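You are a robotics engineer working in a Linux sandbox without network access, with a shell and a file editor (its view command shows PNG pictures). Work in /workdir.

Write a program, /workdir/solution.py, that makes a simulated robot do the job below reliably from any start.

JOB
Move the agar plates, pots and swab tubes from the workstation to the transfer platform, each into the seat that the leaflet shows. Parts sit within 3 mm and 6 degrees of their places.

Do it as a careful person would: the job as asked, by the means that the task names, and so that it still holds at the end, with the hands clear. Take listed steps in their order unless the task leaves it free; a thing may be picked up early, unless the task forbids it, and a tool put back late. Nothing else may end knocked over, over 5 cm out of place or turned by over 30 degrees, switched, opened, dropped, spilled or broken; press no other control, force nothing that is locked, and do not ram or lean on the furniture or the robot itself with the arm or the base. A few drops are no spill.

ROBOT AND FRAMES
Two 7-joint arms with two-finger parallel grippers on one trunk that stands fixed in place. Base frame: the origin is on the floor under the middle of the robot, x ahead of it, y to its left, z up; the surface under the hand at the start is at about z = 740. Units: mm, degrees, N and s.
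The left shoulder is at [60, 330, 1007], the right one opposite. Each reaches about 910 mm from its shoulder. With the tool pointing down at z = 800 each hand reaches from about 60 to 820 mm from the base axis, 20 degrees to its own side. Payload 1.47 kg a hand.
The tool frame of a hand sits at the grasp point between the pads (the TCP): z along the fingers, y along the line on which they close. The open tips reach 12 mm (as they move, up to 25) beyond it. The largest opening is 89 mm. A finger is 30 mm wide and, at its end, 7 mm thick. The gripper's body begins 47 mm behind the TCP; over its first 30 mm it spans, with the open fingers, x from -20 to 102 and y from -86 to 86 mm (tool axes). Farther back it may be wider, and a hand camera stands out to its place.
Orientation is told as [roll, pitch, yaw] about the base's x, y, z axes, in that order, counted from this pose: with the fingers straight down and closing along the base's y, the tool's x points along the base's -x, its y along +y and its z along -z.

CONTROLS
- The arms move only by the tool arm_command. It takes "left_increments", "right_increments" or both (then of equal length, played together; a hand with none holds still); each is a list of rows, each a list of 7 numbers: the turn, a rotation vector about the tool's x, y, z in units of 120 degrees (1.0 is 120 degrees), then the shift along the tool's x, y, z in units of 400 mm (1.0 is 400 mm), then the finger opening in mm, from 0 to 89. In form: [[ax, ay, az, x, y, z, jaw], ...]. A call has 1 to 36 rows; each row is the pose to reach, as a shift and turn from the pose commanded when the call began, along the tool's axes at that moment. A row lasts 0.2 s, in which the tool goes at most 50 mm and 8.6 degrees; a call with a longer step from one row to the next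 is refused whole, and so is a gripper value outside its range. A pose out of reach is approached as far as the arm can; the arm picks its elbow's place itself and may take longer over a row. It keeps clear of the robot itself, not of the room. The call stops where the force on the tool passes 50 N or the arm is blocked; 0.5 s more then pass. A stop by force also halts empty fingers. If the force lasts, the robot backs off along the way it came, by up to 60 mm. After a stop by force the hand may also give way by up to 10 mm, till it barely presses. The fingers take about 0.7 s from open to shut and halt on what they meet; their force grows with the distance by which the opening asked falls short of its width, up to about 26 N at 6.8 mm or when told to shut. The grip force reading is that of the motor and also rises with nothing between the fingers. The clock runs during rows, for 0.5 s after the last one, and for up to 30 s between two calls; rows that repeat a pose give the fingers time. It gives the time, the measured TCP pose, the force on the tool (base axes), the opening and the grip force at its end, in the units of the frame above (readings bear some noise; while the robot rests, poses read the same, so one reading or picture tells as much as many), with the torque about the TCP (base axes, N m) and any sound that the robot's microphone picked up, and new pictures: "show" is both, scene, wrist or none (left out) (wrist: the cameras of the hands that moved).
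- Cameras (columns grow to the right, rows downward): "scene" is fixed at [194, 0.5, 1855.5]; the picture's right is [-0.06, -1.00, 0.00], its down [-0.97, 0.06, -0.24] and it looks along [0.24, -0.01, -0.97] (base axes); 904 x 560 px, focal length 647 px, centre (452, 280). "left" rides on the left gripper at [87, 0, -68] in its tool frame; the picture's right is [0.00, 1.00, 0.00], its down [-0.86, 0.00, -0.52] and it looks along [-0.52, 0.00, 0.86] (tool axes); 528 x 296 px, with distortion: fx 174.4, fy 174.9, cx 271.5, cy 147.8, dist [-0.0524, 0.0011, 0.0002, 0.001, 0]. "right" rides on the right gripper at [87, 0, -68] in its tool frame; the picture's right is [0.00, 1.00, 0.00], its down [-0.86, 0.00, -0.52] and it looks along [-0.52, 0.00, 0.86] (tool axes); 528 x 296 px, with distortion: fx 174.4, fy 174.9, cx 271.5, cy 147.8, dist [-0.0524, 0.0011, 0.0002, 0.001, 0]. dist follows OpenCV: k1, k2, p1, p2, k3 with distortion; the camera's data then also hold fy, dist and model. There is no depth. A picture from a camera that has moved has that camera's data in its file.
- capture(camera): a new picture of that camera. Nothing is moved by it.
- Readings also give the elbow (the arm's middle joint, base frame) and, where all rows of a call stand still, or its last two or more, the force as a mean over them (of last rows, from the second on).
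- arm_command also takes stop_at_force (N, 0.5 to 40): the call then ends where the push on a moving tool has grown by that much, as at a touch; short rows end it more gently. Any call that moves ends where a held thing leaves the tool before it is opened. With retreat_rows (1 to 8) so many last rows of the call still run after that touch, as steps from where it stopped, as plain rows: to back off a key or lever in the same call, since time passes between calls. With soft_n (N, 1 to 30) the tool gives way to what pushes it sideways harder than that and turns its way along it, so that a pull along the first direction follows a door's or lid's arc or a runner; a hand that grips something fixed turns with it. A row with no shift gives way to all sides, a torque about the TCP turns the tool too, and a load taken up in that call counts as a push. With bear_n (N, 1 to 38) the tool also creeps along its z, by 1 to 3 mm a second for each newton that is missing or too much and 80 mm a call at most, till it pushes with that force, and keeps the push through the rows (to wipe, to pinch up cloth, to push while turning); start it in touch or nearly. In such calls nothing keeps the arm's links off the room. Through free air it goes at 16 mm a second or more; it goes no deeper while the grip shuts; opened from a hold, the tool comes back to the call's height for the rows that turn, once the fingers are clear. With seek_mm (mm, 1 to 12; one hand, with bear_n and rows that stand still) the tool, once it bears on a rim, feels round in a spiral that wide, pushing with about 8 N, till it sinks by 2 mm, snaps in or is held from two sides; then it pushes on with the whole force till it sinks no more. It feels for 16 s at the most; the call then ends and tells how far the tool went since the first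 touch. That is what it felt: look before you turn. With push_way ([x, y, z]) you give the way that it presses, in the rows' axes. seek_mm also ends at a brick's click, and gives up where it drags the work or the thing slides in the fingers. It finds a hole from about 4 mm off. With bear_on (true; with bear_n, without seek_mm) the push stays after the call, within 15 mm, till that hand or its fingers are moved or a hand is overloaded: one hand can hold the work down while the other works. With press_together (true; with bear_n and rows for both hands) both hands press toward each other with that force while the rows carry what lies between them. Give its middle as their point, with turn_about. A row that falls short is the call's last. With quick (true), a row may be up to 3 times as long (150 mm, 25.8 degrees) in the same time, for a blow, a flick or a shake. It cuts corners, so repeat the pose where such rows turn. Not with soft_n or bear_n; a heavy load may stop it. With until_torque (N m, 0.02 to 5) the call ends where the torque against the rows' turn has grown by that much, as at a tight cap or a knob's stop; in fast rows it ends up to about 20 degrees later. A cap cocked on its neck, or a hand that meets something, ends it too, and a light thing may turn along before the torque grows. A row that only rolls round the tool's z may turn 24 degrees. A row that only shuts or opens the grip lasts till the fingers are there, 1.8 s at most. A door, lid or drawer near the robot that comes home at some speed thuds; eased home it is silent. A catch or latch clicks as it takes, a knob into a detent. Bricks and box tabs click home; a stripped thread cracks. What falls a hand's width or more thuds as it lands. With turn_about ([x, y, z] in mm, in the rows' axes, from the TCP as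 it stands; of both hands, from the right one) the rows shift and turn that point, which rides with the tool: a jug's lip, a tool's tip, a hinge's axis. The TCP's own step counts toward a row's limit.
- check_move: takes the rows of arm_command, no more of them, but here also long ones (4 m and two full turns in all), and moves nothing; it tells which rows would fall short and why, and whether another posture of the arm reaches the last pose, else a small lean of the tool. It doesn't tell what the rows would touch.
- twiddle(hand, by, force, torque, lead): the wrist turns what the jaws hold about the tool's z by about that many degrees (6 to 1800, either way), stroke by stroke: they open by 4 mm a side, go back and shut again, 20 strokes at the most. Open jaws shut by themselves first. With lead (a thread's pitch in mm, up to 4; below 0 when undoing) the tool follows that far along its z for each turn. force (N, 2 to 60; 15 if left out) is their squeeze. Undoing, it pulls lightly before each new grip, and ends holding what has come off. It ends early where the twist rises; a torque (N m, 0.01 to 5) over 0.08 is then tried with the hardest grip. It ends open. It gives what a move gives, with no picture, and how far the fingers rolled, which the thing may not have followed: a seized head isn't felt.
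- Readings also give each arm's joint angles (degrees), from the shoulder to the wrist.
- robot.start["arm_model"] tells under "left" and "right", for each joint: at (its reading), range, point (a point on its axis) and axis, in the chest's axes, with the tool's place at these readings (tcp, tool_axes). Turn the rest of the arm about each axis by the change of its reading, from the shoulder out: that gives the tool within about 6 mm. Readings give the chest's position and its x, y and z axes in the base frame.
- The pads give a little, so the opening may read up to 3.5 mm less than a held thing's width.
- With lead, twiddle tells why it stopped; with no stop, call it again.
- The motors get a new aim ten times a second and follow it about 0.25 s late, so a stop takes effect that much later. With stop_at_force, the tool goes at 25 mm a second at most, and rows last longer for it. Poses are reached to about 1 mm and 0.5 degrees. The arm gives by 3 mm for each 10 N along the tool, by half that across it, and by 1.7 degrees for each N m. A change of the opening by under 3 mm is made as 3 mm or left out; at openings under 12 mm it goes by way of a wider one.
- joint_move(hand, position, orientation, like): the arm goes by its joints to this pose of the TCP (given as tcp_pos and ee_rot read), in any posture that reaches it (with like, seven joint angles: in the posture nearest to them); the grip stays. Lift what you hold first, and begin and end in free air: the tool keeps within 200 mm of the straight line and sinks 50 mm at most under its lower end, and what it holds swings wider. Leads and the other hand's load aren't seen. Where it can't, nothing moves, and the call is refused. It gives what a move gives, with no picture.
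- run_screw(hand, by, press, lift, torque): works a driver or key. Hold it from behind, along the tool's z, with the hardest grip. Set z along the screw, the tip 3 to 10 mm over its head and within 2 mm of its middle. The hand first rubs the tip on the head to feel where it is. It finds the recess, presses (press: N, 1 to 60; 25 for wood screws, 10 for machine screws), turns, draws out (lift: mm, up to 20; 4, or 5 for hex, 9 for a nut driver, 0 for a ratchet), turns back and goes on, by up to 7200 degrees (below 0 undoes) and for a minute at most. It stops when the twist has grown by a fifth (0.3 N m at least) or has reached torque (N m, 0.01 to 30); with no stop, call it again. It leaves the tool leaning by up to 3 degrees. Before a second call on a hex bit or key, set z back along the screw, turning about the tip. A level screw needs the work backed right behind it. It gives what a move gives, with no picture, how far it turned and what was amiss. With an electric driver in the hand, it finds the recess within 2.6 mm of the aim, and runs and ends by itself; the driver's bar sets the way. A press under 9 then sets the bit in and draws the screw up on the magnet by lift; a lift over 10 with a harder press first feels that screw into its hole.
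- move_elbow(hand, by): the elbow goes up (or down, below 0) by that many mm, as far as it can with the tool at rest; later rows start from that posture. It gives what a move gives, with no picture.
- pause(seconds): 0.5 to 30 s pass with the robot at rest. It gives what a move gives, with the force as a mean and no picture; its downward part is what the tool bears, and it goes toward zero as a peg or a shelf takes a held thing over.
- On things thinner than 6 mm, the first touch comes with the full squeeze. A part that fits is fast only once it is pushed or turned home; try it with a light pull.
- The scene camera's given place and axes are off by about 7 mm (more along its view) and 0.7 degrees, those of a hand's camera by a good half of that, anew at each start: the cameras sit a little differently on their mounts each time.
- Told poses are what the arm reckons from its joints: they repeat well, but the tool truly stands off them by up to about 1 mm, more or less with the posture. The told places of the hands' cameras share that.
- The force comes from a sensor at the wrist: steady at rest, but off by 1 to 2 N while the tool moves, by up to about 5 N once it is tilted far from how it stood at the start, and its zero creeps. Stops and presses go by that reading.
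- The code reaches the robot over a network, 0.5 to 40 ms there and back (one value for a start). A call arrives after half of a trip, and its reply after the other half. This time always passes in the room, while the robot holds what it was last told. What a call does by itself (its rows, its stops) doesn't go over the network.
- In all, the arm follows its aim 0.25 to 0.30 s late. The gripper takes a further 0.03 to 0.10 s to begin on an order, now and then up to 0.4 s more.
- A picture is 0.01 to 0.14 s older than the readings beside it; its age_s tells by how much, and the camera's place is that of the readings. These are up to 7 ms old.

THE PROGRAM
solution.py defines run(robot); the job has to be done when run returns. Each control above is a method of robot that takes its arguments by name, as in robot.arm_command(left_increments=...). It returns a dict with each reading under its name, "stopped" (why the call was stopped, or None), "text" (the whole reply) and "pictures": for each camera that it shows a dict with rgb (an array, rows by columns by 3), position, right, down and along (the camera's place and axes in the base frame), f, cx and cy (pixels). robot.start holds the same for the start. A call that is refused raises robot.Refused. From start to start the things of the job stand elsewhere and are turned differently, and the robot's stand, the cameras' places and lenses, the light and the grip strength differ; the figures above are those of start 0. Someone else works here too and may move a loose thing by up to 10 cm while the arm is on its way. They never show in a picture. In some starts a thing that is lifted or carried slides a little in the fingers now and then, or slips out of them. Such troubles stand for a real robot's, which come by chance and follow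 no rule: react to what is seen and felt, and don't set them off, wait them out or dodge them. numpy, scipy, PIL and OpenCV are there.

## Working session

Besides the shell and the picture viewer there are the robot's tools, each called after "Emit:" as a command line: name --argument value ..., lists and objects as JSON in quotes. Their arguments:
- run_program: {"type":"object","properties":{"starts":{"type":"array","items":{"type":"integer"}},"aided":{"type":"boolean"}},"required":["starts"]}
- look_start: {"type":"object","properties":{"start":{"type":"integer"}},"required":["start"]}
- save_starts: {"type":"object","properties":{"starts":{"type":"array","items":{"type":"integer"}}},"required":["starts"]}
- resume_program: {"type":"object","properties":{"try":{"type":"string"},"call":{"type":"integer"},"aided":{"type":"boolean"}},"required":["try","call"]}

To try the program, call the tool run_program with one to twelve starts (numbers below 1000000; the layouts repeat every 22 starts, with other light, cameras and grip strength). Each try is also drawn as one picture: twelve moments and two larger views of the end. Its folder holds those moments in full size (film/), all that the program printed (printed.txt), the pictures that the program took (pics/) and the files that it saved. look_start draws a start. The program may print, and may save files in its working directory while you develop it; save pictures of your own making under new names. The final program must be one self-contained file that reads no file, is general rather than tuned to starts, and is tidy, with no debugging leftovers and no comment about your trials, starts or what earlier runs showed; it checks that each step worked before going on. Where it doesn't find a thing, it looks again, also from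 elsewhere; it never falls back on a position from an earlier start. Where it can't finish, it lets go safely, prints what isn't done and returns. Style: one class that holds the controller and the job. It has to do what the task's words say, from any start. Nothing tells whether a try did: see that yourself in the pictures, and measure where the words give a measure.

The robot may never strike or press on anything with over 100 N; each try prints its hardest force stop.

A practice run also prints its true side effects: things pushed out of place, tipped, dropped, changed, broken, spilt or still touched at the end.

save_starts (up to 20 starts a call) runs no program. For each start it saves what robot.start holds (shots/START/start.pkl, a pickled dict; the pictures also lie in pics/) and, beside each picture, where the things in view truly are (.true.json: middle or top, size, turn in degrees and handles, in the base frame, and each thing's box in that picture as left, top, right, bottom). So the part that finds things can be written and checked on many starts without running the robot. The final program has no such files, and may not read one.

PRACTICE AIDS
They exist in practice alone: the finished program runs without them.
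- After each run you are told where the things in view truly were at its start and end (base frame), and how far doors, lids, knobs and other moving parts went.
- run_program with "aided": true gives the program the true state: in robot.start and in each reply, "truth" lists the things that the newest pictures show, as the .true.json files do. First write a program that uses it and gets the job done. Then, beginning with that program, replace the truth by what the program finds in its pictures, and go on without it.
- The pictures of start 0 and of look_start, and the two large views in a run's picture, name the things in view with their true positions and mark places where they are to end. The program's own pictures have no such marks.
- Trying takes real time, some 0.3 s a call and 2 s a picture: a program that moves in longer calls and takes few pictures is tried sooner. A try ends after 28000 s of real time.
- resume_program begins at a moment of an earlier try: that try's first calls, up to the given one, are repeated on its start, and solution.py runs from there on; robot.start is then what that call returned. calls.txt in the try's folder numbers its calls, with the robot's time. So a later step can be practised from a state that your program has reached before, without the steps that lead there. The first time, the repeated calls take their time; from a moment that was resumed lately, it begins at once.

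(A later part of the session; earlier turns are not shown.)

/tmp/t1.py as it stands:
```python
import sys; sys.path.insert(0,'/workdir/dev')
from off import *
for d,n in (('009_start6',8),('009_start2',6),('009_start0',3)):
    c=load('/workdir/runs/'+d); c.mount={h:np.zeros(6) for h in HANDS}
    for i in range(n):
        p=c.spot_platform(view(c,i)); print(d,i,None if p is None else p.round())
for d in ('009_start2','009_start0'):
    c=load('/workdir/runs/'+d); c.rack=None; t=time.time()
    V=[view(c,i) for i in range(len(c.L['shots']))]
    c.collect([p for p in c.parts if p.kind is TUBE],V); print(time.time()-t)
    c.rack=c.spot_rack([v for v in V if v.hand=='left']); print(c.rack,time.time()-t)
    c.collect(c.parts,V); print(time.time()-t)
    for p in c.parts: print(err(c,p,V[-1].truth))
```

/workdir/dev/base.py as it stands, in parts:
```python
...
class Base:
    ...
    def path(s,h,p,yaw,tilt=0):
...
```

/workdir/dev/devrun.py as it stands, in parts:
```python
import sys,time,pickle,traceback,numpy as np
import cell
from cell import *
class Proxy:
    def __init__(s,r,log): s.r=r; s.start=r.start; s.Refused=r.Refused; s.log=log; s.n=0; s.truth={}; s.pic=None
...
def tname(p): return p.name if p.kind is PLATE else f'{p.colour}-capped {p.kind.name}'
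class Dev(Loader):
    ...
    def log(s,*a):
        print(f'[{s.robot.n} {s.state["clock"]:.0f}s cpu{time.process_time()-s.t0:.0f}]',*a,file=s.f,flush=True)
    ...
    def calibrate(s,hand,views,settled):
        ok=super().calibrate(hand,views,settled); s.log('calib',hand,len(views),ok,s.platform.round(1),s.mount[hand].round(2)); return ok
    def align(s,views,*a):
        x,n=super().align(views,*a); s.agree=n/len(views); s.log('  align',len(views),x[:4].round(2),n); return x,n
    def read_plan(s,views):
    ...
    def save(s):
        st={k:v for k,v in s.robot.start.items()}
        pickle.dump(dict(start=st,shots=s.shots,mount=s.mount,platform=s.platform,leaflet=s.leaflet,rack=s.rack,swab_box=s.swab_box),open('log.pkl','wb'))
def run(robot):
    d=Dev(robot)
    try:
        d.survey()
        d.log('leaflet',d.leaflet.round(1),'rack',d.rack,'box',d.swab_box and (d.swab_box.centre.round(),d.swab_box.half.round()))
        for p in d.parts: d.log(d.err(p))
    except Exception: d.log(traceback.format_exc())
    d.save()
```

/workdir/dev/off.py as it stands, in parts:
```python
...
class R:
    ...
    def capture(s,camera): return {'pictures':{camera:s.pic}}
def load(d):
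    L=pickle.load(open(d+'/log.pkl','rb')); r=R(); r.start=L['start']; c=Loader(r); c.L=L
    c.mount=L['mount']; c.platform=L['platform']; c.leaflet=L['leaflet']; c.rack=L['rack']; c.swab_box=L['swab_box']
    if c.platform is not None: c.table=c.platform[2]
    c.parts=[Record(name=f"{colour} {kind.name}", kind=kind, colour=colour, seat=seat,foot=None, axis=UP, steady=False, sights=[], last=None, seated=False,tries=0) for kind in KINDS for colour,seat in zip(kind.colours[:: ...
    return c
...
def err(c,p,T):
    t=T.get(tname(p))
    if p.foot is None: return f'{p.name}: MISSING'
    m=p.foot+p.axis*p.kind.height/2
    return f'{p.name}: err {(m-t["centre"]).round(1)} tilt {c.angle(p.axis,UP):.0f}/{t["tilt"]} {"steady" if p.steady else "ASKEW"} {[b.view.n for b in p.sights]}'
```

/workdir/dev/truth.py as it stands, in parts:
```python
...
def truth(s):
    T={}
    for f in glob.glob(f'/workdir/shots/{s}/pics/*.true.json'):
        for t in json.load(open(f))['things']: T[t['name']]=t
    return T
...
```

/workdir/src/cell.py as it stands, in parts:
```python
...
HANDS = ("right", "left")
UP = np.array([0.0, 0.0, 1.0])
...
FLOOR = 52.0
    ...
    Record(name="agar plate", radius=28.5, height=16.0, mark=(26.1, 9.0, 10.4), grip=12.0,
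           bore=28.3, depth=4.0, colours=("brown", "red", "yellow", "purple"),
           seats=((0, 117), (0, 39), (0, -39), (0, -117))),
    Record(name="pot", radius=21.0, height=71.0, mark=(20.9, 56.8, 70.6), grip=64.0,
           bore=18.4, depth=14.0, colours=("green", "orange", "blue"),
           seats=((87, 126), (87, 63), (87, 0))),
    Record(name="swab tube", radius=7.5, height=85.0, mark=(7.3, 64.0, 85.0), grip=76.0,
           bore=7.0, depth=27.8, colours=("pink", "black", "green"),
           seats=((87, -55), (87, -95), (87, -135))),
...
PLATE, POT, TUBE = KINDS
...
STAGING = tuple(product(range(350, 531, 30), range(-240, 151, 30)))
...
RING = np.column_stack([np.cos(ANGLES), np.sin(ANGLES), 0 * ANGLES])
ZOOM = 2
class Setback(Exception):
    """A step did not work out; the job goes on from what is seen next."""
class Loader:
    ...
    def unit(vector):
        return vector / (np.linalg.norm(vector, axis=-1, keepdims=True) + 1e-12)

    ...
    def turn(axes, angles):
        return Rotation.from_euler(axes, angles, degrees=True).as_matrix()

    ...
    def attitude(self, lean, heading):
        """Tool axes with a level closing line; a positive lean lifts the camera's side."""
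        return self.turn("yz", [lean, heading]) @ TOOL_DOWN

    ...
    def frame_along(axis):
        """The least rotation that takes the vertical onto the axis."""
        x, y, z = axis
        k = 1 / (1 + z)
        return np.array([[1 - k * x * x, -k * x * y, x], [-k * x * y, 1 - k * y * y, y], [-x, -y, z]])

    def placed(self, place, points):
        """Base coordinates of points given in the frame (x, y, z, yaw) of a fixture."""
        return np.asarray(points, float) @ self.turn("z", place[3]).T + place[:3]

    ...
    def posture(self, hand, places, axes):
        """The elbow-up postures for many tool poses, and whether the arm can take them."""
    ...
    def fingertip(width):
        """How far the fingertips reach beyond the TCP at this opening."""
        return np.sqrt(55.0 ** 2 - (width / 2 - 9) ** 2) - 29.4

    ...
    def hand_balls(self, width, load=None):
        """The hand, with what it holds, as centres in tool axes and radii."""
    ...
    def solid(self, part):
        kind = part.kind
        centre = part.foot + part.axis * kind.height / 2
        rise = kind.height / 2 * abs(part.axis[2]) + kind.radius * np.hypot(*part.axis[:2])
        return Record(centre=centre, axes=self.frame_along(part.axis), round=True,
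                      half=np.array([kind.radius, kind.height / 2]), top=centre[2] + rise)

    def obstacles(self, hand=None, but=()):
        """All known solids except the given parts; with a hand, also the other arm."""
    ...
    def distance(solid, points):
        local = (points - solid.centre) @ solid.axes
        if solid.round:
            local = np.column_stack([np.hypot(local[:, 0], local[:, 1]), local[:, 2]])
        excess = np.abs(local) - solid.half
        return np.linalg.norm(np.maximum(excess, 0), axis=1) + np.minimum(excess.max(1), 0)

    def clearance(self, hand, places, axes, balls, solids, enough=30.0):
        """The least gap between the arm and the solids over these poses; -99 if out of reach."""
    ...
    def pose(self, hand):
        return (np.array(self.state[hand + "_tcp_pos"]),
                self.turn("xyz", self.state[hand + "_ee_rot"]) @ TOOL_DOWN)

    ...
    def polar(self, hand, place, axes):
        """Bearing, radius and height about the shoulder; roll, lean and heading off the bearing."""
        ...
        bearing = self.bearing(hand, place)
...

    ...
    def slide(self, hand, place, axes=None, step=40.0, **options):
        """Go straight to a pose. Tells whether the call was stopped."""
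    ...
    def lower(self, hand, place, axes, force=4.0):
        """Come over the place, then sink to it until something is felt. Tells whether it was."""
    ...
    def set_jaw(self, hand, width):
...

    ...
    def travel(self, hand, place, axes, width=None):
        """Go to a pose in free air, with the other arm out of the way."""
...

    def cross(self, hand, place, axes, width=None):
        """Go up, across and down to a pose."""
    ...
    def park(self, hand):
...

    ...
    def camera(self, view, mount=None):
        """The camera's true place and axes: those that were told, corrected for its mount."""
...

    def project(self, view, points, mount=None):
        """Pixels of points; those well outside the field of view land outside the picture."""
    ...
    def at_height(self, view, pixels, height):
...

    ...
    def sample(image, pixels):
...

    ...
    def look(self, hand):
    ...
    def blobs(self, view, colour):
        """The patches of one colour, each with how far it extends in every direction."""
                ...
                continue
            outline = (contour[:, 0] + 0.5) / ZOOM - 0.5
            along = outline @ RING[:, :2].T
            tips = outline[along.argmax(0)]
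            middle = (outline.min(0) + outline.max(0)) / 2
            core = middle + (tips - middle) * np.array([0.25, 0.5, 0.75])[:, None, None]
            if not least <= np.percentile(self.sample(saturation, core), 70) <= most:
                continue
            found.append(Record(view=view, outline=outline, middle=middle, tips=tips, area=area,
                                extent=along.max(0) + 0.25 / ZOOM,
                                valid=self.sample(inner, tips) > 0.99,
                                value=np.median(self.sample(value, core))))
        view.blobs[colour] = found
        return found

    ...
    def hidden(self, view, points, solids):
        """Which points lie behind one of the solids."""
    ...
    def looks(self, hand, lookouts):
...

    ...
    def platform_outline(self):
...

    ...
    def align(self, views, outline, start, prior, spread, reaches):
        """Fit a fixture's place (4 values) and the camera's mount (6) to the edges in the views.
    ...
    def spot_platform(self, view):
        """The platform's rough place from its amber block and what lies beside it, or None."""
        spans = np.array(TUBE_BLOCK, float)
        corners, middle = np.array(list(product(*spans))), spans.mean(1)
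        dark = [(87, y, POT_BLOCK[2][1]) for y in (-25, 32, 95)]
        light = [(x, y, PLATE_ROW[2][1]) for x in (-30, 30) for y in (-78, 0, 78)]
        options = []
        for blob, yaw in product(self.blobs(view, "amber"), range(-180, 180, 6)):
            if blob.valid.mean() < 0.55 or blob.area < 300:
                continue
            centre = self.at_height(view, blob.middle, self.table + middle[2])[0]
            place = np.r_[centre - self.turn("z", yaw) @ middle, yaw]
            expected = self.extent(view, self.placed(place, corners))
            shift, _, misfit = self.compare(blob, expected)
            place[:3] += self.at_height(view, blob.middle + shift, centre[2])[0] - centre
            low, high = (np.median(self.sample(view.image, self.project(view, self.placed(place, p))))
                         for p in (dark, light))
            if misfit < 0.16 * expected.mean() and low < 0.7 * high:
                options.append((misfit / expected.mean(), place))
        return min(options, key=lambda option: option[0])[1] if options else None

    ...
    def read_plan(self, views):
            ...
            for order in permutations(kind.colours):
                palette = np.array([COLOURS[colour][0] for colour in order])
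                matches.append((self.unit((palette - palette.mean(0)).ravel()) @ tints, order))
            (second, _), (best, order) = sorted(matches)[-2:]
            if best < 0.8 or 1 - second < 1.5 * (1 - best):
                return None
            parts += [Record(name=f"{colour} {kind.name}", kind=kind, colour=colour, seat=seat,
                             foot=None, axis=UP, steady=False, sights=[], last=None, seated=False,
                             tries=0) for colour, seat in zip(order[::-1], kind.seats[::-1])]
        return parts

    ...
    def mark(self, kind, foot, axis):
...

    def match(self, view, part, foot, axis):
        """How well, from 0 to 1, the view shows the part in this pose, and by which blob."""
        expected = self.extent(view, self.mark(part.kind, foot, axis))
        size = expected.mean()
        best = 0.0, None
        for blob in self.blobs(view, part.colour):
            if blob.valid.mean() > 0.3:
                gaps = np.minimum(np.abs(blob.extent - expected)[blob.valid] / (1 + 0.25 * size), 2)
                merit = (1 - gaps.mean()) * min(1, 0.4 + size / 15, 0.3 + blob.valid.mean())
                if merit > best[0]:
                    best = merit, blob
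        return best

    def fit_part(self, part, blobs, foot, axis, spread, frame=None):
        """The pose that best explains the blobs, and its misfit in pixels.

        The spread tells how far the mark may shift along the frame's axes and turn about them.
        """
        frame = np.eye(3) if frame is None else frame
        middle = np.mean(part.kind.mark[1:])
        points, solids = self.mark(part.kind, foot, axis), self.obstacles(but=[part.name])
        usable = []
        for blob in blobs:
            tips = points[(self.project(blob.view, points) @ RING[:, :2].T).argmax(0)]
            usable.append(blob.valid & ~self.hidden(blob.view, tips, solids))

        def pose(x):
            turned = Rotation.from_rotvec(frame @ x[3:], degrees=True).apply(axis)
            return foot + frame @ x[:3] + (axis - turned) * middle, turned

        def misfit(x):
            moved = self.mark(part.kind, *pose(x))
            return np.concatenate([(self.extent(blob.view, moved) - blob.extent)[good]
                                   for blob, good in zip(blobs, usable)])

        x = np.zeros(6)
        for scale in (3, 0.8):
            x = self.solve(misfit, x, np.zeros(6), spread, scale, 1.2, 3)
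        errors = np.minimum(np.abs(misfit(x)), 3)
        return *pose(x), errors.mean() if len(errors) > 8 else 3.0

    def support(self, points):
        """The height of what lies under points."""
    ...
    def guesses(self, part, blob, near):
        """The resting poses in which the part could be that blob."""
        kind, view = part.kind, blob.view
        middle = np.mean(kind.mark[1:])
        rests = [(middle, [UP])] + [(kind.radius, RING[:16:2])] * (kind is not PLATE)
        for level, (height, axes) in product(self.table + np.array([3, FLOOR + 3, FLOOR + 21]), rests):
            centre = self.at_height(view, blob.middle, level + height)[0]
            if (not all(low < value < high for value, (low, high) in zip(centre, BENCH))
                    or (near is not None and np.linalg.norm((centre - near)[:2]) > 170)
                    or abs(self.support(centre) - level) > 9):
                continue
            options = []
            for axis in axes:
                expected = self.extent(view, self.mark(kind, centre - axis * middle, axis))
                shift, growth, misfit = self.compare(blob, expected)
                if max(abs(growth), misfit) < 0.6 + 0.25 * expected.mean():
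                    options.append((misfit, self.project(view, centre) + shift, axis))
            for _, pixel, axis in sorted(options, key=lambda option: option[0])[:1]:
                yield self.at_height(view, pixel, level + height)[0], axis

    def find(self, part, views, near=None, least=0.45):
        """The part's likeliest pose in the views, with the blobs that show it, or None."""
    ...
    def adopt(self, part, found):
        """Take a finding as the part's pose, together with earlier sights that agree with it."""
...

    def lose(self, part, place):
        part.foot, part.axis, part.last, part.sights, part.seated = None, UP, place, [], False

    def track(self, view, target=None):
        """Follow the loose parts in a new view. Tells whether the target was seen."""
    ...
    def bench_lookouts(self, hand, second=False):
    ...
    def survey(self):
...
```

```bash
cd /workdir && cat > dev/ed.py <<'E'
class Ed:
    def __init__(s,f='/workdir/src/cell.py'): s.f=f; s.s=open(f).read()
    def rep(s,a,b):
        assert s.s.count(a)==1,(s.s.count(a),a)
        s.s=s.s.replace(a,b)
    def between(s,a,b,new):
        assert s.s.count(a)==1,(s.s.count(a),a)
        i=s.s.index(a); j=s.s.index(b,i)
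        s.s=s.s[:i]+new+s.s[j:]
    def done(s): open(s.f,'w').write(s.s); compile(s.s,s.f,'exec')
E
python - <<'E'
import sys; sys.path.insert(0,'dev')
from ed import Ed
e=Ed()
e.between('''            found.append(Record(view=view, outline=outline''','        view.blobs[colour] = found','''            valid = self.sample(inner, tips) > 0.99
            if valid.mean() > 0.3:
                found.append(Record(view=view, outline=outline, middle=middle, area=area, valid=valid,
                                    whole=valid.mean(), extent=along.max(0) + 0.25 / ZOOM))
''')
e.s=e.s.replace('blob.valid.mean()','blob.whole')
e.between('        best = 0.0, None\n','    def fit_part','''        blobs = self.blobs(view, part.colour)
        if not blobs:
            return 0.0, None
        extents, valid = (np.array(column) for column in zip(*((b.extent, b.valid) for b in blobs)))
        gaps, whole = np.minimum(np.abs(extents - expected) / (1 + 0.25 * size), 2), valid.mean(1)
        merits = (1 - (gaps * valid).mean(1) / whole) * np.minimum(min(1, 0.4 + size / 15), 0.3 + whole)
        return (merits.max(), blobs[merits.argmax()]) if merits.max() > 0 else (0.0, None)

''')
e.rep('''            centre = self.at_height(view, blob.middle, level + height)[0]
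            if (not all(''','''            centre = self.at_height(view, blob.middle, level + height)[0]
            size = kind.mark[0] * view.lens[0, 0] / max((centre - view.camera[0]) @ view.camera[1][:, 2], 1)
            if (not 0.5 < blob.area / size ** 2 < 14
                    or not all(''')
e.rep('''            low, high = (np.median(self.sample(view.image, self.project(view, self.placed(place, p))))
                         for p in (dark, light))
            if misfit < 0.16 * expected.mean() and low < 0.7 * high:
''','''            pixels = self.project(view, self.placed(place, dark + light))
            values, shown = self.sample(view.image, pixels).mean(1), self.shown(view, pixels)
            expected_dark = np.arange(len(values)) < len(dark)
            agree = np.where(expected_dark, values < 0.55, (values > 0.6) & (values < 1.45))
            if (misfit < 0.16 * expected.mean() and shown[expected_dark].any() and shown.mean() > 0.5
                    and agree[shown].mean() > 0.85):
''')
e.rep('''    def lose(self, part, place):''','''    def lose(self, part, place):''')
e.s+='''
    def search(self, part):
        """Look for a part round the place where it last was, then all over the bench."""
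        lookouts = []
        if part.last is not None:
            hand = min(HANDS, key=lambda h: np.linalg.norm(self.arms[h].shoulder - part.last))
            target = np.r_[part.last[:2], self.table]
            lookouts += [(hand, (target, 210, lean, heading))
                         for lean, heading in ((15, 180), (0, 280), (0, 80), (0, 325))]
        for second, hand in product((False, True), HANDS):
            lookouts += [(hand, where) for where in self.bench_lookouts(hand, second)]
        views = []
        for hand, where in lookouts:
            views += self.looks(hand, [where])
            found = self.find(part, views, least=0.9)
            if found:
                self.adopt(part, found)
                return
        raise Setback(f"the {part.name} was not found")

    # ---------------------------------------------------------------- planning

    def hold(self, hand, part, lean, rim):
        """How a part sits in the hand at this lean to its axis, with the tips above a rim."""
        kind, lying = part.kind, part.axis[2] < 0.7
        tip = self.fingertip(2 * kind.radius)
        axis = self.turn("y", -lean) @ -UP
        slant = np.radians(lean - 90 * lying)
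        sink = kind.radius - 2.5 if lying else kind.grip - rim
        contact = (tip - 12) * UP
        if 12 * np.cos(slant) + 15 * abs(np.sin(slant)) > sink:
            side = -1 if slant < 0 else 1
            back = min(15, 0.35 * sink / max(abs(np.tan(slant)), 1e-6))
            contact = ([-15 * side, 0, tip]
                       + self.turn("y", -np.degrees(slant)) @ [side * back, 0, -sink])
        return Record(hand=hand, part=part, lean=lean, axis=axis, foot=contact - kind.grip * axis)

    def stance(self, load, foot, axis, spin):
        """The tool's pose that has the load in the given pose, spun about its axis."""
        axes = self.frame_along(axis) @ self.attitude(load.lean, spin)
        return foot - axes @ load.foot, axes

    def best_stance(self, load, foot, axis, solids, play):
        """The best spin for a hand that comes straight down on a part, or None if none is clear.

        The fingers are to have so much play when they are open.
        """
        hand, width = load.hand, 2 * load.part.kind.radius
        spins = np.degrees(np.arctan2(axis[1], axis[0])) + np.arange(0, 360, 10)
        places, axes = map(np.array, zip(*(self.stance(load, foot, axis, spin) for spin in spins)))
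        arm = self.posture(hand, places, axes)
        headings = np.array([self.polar(hand, *pose)[5] for pose in zip(places, axes)])
        ease = (np.minimum(arm.slack, 30) / 10 - arm.twist / 25 - np.maximum(arm.flex - 105, 0) / 8
                - np.maximum(np.abs(headings - 180) - 120, 0) / 12)
        shut, wide = self.hand_balls(width), self.hand_balls(width + play)
        balls = np.vstack([shut[0], wide[0]]), np.r_[shut[1], wide[1]]
        best = None
        for i in sorted(np.flatnonzero(arm.ok), key=lambda i: -ease[i]):
            if best and ease[i] + 8 <= best.merit:
                break
            if self.clearance(hand, places[[i]], axes[[i]], balls, solids, 2) < 0.8:
                continue
            column = places[i] + np.outer([6, 20, 45, 90], UP)
            gap = self.clearance(hand, column, axes[[i] * 4], balls, solids, 8)
            if gap > 3 and (best is None or ease[i] + gap > best.merit):
                best = Record(merit=ease[i] + gap, spin=spins[i], play=play)
        return best

    def seat(self, part):
        return self.placed(self.platform, (*part.seat, FLOOR))

    def bare(self, spot):
        """Whether the survey showed plain table round a spot."""
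        points = np.vstack([spot + RING * radius for radius in (15, 30, 45, 60)])
        for view in self.overview:
            pixels = self.project(view, points)
            if self.shown(view, pixels).all() and np.linalg.norm(view.place - spot) < 520:
                colours = self.sample(view.image, pixels)
                if np.abs(colours / np.median(colours, axis=0) - 1).max() < 0.3:
                    return True
        return False

    def staging_spots(self, part):
        """Free spots on the table in reach of both arms, the roomiest first."""
        solids = self.obstacles(but=[part.name])[1:]
        spots = np.array([(x, y, self.table) for x, y in STAGING])
        room = np.min([self.distance(solid, spots + 3 * UP) for solid in solids], axis=0)
        merit = np.minimum(room, 110) - 0.1 * np.linalg.norm(spots[:, :2] - [450, -30], axis=1)
        return [spots[i] for i in np.argsort(-merit) if room[i] > 55 and self.bare(spots[i])][:3]

    def goals(self, part, stage):
        """The moves to consider for a part, best first: hand, lean, goal's foot and axis, seated."""
        kind, lying = part.kind, part.axis[2] < 0.7
        leans = (60, 68) if lying else (0, 15, 25, 35, 45, 55, 62)
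        direct = [(self.seater, lean, self.seat(part), UP, True) for lean in leans
                  if (part.steady or kind is TUBE) and not stage]
        gentle = [move for move in direct if move[1] <= kind.lean or lying]
        yield from gentle
        spots = self.staging_spots(part)
        if kind is not TUBE and (stage or not part.steady or not part.staged):
            for lean, hand, spot in product(leans, HANDS, spots):
                yield hand, lean, spot, UP, False
        yield from direct[len(gentle):]
        if lying:
            for lean, hand, spot in product((90, 75, 60, 110), HANDS, spots):
                axis = self.unit((self.arms[self.seater].shoulder - spot) * [1, 1, 0])
                yield hand, lean, spot + kind.radius * UP - axis * kind.height / 2, axis, False

    def plan(self, part, stage=False):
        """The easiest move that takes the part to its seat or nearer to it, or None."""
        solids, picks = self.obstacles(but=[part.name]), {}
        for hand, lean, foot, axis, seats in self.goals(part, stage):
            in_seat = seats or self.support(part.foot) > self.table + FLOOR - 1
            load = self.hold(hand, part, lean, 6 if in_seat or not part.steady else 4)
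            key = hand, lean, in_seat
            if key not in picks:
                picks[key] = (self.best_stance(load, part.foot, part.axis, solids, 18)
                              or self.best_stance(load, part.foot, part.axis, solids, 9))
            if picks[key] and self.best_stance(load, foot, axis, solids, 8):
                return Record(load=load, pick=picks[key], foot=foot, axis=axis, seats=seats)
        return None

    # ---------------------------------------------------------------- picking and placing

    def grasp_pose(self, move):
        part = move.load.part
        turned = self.frame_along(part.axis).T @ move.axes if move.axes is not None else None
        spin = move.pick.spin if turned is None else np.degrees(np.arctan2(-turned[0, 1], turned[1, 1]))
        return self.stance(move.load, part.foot, part.axis, spin)

    def sight(self, hand, part):
        """Look at the part that is to be taken. Tells whether it is as it was."""
        foot, steady, lying = part.foot, part.steady, part.axis[2] < 0.7
        before = [other.foot for other in self.parts]
        if not self.track(self.look(hand), part):
            self.lose(part, foot)
            raise Setback(f"the {part.name} is not where it was")
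        return (part.steady == steady and (part.axis[2] < 0.7) == lying
                and all(was is None or np.linalg.norm(other.foot - was) < 8
                        for other, was in zip(self.parts, before)))

    def pick(self, move):
        """Take the part. Tells whether it was taken, which it is not if things have moved."""
        load = move.load
        hand, part, width = load.hand, load.part, 2 * load.part.kind.radius
        move.axes = None
        place, move.axes = self.grasp_pose(move)
        self.travel(hand, place + 85 * UP, move.axes, width + move.pick.play)
        if not self.sight(hand, part):
            return False
        place, axes = self.grasp_pose(move)
        self.slide(hand, place + 36 * UP, axes, settle=2)
        if not self.sight(hand, part):
            return False
        place, axes = self.grasp_pose(move)
        if self.lower(hand, place, axes):
            self.slide(hand, self.pose(hand)[0] + 60 * UP)
            raise Setback(f"the fingers met something beside the {part.name}")
        self.set_jaw(hand, 0)
        if abs(self.state[hand + "_width"] - width + 1) > 3.5:
            self.set_jaw(hand, width + move.pick.play)
            self.slide(hand, self.pose(hand)[0] + 60 * UP)
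            raise Setback(f"the fingers did not close on the {part.name}")
        place, axes = self.pose(hand)
        load.foot = (part.foot + part.axis * part.kind.grip - place) @ axes * [1, 0, 1]
        load.foot -= load.axis * part.kind.grip
        self.load, part.seated = load, False
        self.slide(hand, place + 36 * UP, step=12)
        return True

    def check_grip(self, view):
        """Measure anew how the load sits in the fingers."""
        load = self.load
        place, axes = view.tool
        foot, axis = place + axes @ load.foot, axes @ load.axis
        blob = max((self.match(view, load.part, foot - drop * UP, axis) for drop in (0, 5, 10)),
                   key=lambda match: match[0])[1]
        if blob is None:
            return
        frame = np.column_stack([np.cross(axes[:, 1], UP), axes[:, 1], UP])
        foot, axis, misfit = self.fit_part(load.part, [blob], foot, axis, (1.5, 0.5, 4, 0, 1, 0), frame)
        if misfit < 1.2:
            load.foot, load.axis = (foot - place) @ axes, axis @ axes
            load.lean = np.degrees(np.arctan2(load.axis[0], -load.axis[2]))

    def nearby_seat(self, view, part):
        """The seat as this view shows it, which is free of the arm's own error."""
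        points, tangents = self.platform_outline()
        solids = [self.solid(other) for other in self.parts if other.seated]
        place, axes = view.tool
        solids.append(self.solid(Record(kind=part.kind, foot=place + axes @ self.load.foot,
                                        axis=axes @ self.load.axis)))
        moved = self.placed(self.platform, points)
        keep = ~self.hidden(view, moved, solids) & (np.linalg.norm(moved - self.seat(part), axis=1) < 170)
        start = np.r_[self.platform, self.mount[view.hand]]
        x, agreeing = self.align([view], (points[keep], tangents[keep]), start, start,
                                 [1.5, 1.5, 0.7, 0.1] + [0] * 6, (3, 2, 2))
        return self.placed(x if agreeing > 30 else start, (*part.seat, FLOOR))

    def put(self, move):
        """Carry the load to the move's goal, lower it there by feel and let go."""
        load = self.load
        hand, part, kind = load.hand, load.part, load.part.kind
        solids, foot = self.obstacles(), move.foot
        drop = (self.best_stance(load, foot, move.axis, solids, 14)
                or self.best_stance(load, foot, move.axis, solids, 8))
        if drop is None:
            raise Setback(f"there is no room to set the {part.name} down")
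        rim = kind.depth if move.seats else 0
        place, axes = self.stance(load, foot, move.axis, drop.spin)
        self.travel(hand, place + (rim + 24) * UP, axes)
        view = self.look(hand)
        self.check_grip(view)
        if move.seats:
            foot = self.nearby_seat(view, part)
        place, axes = self.stance(load, foot, move.axis, drop.spin)
        self.slide(hand, place + (rim + 8) * UP, axes, settle=2)
        touched = self.lower(hand, place - 3 * UP, axes)
        self.report(touched, foot)
        self.release(drop.play)
        part.staged = not move.seats

    def release(self, play):
        load = self.load
        hand, part = load.hand, load.part
        place, axes = self.pose(hand)
        self.load, part.sights, part.steady = None, [], False
        part.foot, part.axis = place + axes @ load.foot, axes @ load.axis
        self.set_jaw(hand, 2 * part.kind.radius + play)
        self.slide(hand, place + 45 * UP, step=15, settle=1)

    def in_seat(self, part):
        return (part.foot is not None and part.steady
                and np.linalg.norm(part.foot - self.seat(part)) < 2.5)

    # ---------------------------------------------------------------- the job

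    def handle(self, part):
        """One move of a part toward its seat."""
        if part.foot is None:
            self.search(part)
        move = self.plan(part)
        if move is None:
            raise Setback(f"no way to take the {part.name} was found")
        if self.pick(move):
            self.put(move)
            self.sight(move.load.hand, part)
            part.seated = self.in_seat(part)

    def run(self):
        self.survey()
        for part in self.parts:
            while not part.seated and part.tries < 8:
                part.tries += 1
                try:
                    self.handle(part)
                except Setback as setback:
                    print(setback)
        for hand in HANDS:
            self.park(hand)
'''
e.rep('''bore=28.3, depth=4.0, colours''','''lean=25, bore=28.3, depth=4.0, colours''')
e.rep('''bore=18.4, depth=14.0, colours''','''lean=45, bore=18.4, depth=14.0, colours''')
e.rep('''bore=7.0, depth=27.8, colours''','''lean=62, bore=7.0, depth=27.8, colours''')
e.rep('''                             tries=0) for colour''','''                             staged=False, tries=0) for colour''')
e.done()
e=Ed('/workdir/dev/devrun.py')
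e.between('def run(robot):','    d.save()','''    def survey(s):
        super().survey()
        s.log('leaflet',s.leaflet.round(1),'rack',s.rack.round(1),'box',s.swab_box and (s.swab_box.centre.round(),s.swab_box.half.round()))
        for p in s.parts: s.log('  ',s.err(p))
    def plan(s,part,*a,**k):
        m=super().plan(part,*a,**k)
        s.log('PLAN',part.name,part.foot.round(),m and (m.load.hand,m.load.lean,'spin %.0f merit %.1f play %d'%(m.pick.spin,m.pick.merit,m.pick.play),'seat' if m.seats else m.foot.round())); return m
    def sight(s,hand,part):
        try: r=super().sight(hand,part)
        finally: s.log('  sight',len(s.shots)-1,s.err(part))
        return r
    def held(s):
        l=s.load; p,R=s.pose(l.hand); return s.err(l.part,p+R@l.foot,R@l.axis)
    def check_grip(s,view):
        a=s.load.foot+s.load.axis*s.load.part.kind.grip; l=s.load.lean; super().check_grip(view)
        s.log('  grip',view.n,'moved',(s.load.foot+s.load.axis*s.load.part.kind.grip-a).round(1),'lean %.1f'%(s.load.lean-l),s.held(),'w',s.state[s.load.hand+'_width'])
    def nearby_seat(s,view,part):
        f=super().nearby_seat(view,part); s.log('  seat shift',(f-s.seat(part)).round(1),s.agree); return f
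    def report(s,touched,foot):
        l=s.load; p,R=s.pose(l.hand); s.log('  down',touched,(p+R@l.foot-foot).round(1),'F',s.state[l.hand+'_wrist_force'])
    def handle(s,part):
        try: super().handle(part)
        except Setback as e: s.log('SETBACK',e); raise
    def result(s):
        s.robot.capture(camera='scene'); out=[]
        for p in s.parts:
            t=s.robot.truth.get(tname(p))
            if t:
                e=np.array(t['centre'])-s.seat(p)-UP*p.kind.height/2
                out.append(f"{p.colour[:3]}{e.round().astype(int).tolist()}t{t['tilt']}"+('' if p.seated else '!'))
        s.log('RESULT',' '.join(out))
def run(robot):
    d=Dev(robot)
    try:
        d.run(); d.result()
    except Exception: d.log(traceback.format_exc())
''')
e.rep("    def align(s,views,*a):\n        x,n=super().align(views,*a); s.agree=n/len(views); s.log('  align',len(views),x[:4].round(2),n); return x,n","    def align(s,views,*a):\n        x,n=super().align(views,*a); s.agree=n/len(views); return x,n")
e.rep("s.mount[hand].round(2)); return ok","s.mount[hand].round(2),s.agree); return ok")
e.rep("import cell\n","import cell\nnp.set_printoptions(suppress=True,linewidth=200)\n")
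e.done()
E
sed -i 's/seated=False,tries=0/seated=False,staged=False,tries=0/' dev/off.py; python /tmp/t1.py | head -22
```

```text
009_start6 0 [ 557. -436.  740.    0.]
009_start6 1 [ 556. -431.  740.    0.]
009_start6 2 [ 550. -445.  740.    6.]
009_start6 3 None
009_start6 4 None
009_start6 5 [ 555. -438.  740.    0.]
009_start6 6 [ 556. -458.  740.    0.]
009_start6 7 None
009_start2 0 [ 554. -132.  740.    0.]
009_start2 1 None
009_start2 2 None
009_start2 3 [ 552. -132.  740.    0.]
009_start2 4 [ 557. -135.  740.    0.]
009_start2 5 [ 555. -133.  740.    0.]
009_start0 0 [ 555. -238.  740.    0.]
009_start0 1 [ 556. -236.  740.    0.]
009_start0 2 [ 546. -249.  740.    6.]
5.7937376499176025
[729.31470914 151.41158529 739.98681171   0.16558849] 5.921846151351929
15.814659118652344
purple agar plate: err [-1.1  0.9 -0. ] tilt 0/0 steady [12, 5, 21, 20]
yellow agar plate: err [-0.9  1.2 -0. ] tilt 0/0 steady [20, 21, 7, 5]
```

Emit:
run_program --starts '[0]' --aided true

```text
start 0: the program ran to its end; ended at 755 s after 396 calls; force stops 0; side effects: none; picture: runs/010_start0/film.png
truly, at the start (base frame, mm): brown agar plate middle [366.0, 58.0, 748.0], turned 52.0 degrees; red agar plate middle [636.0, 176.0, 754.0], turned -70.0 degrees; yellow agar plate middle [576.0, 70.0, 754.0], turned 123.0 degrees; purple agar plate middle [626.0, 305.0, 748.0], turned -77.0 degrees; green-capped pot middle [440.0, 297.0, 775.0], turned 116.0 degrees; orange-capped pot middle [394.0, 168.0, 775.0], turned 165.0 degrees; blue-capped pot middle [711.0, 260.0, 775.0], turned 170.0 degrees; pink-capped swab tube middle [729.0, 5.0, 788.0], turned -90.0 degrees; black-capped swab tube middle [729.0, 95.0, 788.0], turned -90.0 degrees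; green-capped swab tube middle [729.0, 50.0, 788.0], turned -90.0 degrees
truly, at the end (base frame, mm): brown agar plate middle [557.0, -118.0, 800.0], turned 37.0 degrees; red agar plate middle [557.0, -196.0, 800.0], turned -80.0 degrees; yellow agar plate middle [655.0, 15.0, 754.0], turned 117.0 degrees; purple agar plate middle [463.0, -174.0, 748.0], turned -174.0 degrees; green-capped pot middle [644.0, -108.0, 827.0], turned 106.0 degrees; orange-capped pot middle [643.0, -171.0, 827.0], turned 124.0 degrees; blue-capped pot middle [644.0, -235.0, 827.0], turned 51.0 degrees; pink-capped swab tube middle [644.0, -290.0, 834.0], turned -120.0 degrees; black-capped swab tube middle [644.0, -329.0, 834.0], turned 149.0 degrees; green-capped swab tube middle [644.0, -370.0, 834.0], turned -120.0 degrees
/workdir/src/cell.py:117: RuntimeWarning: divide by zero encountered in scalar divide
  k = 1 / (1 + z)
/workdir/src/cell.py:118: RuntimeWarning: invalid value encountered in scalar multiply
  return np.array([[1 - k * x * x, -k * x * y, x], [-k * x * y, 1 - k * y * y, y], [-x, -y, z]])
the purple agar plate slipped out of the fingers
the right hand finds no clear way
the purple agar plate is not where it was
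the purple agar plate is not where it was
the purple agar plate is not where it was
the purple agar plate is not where it was
the purple agar plate is not where it was
the right hand finds no clear way
the yellow agar plate is not where it was
the yellow agar plate is not where it was
the yellow agar plate is not where it was
the yellow agar plate is not where it was
the yellow agar plate is not where it was
the yellow agar plate is not where it was
the green swab tube is not where it was
the green swab tube is not where it was
the green swab tube is not where it was
the green swab tube is not where it was
the green swab tube is not where it was
the green swab tube is not where it was
the black swab tube is not where it was
the black swab tube is not where it was
the fingers met something beside the black swab tube
```

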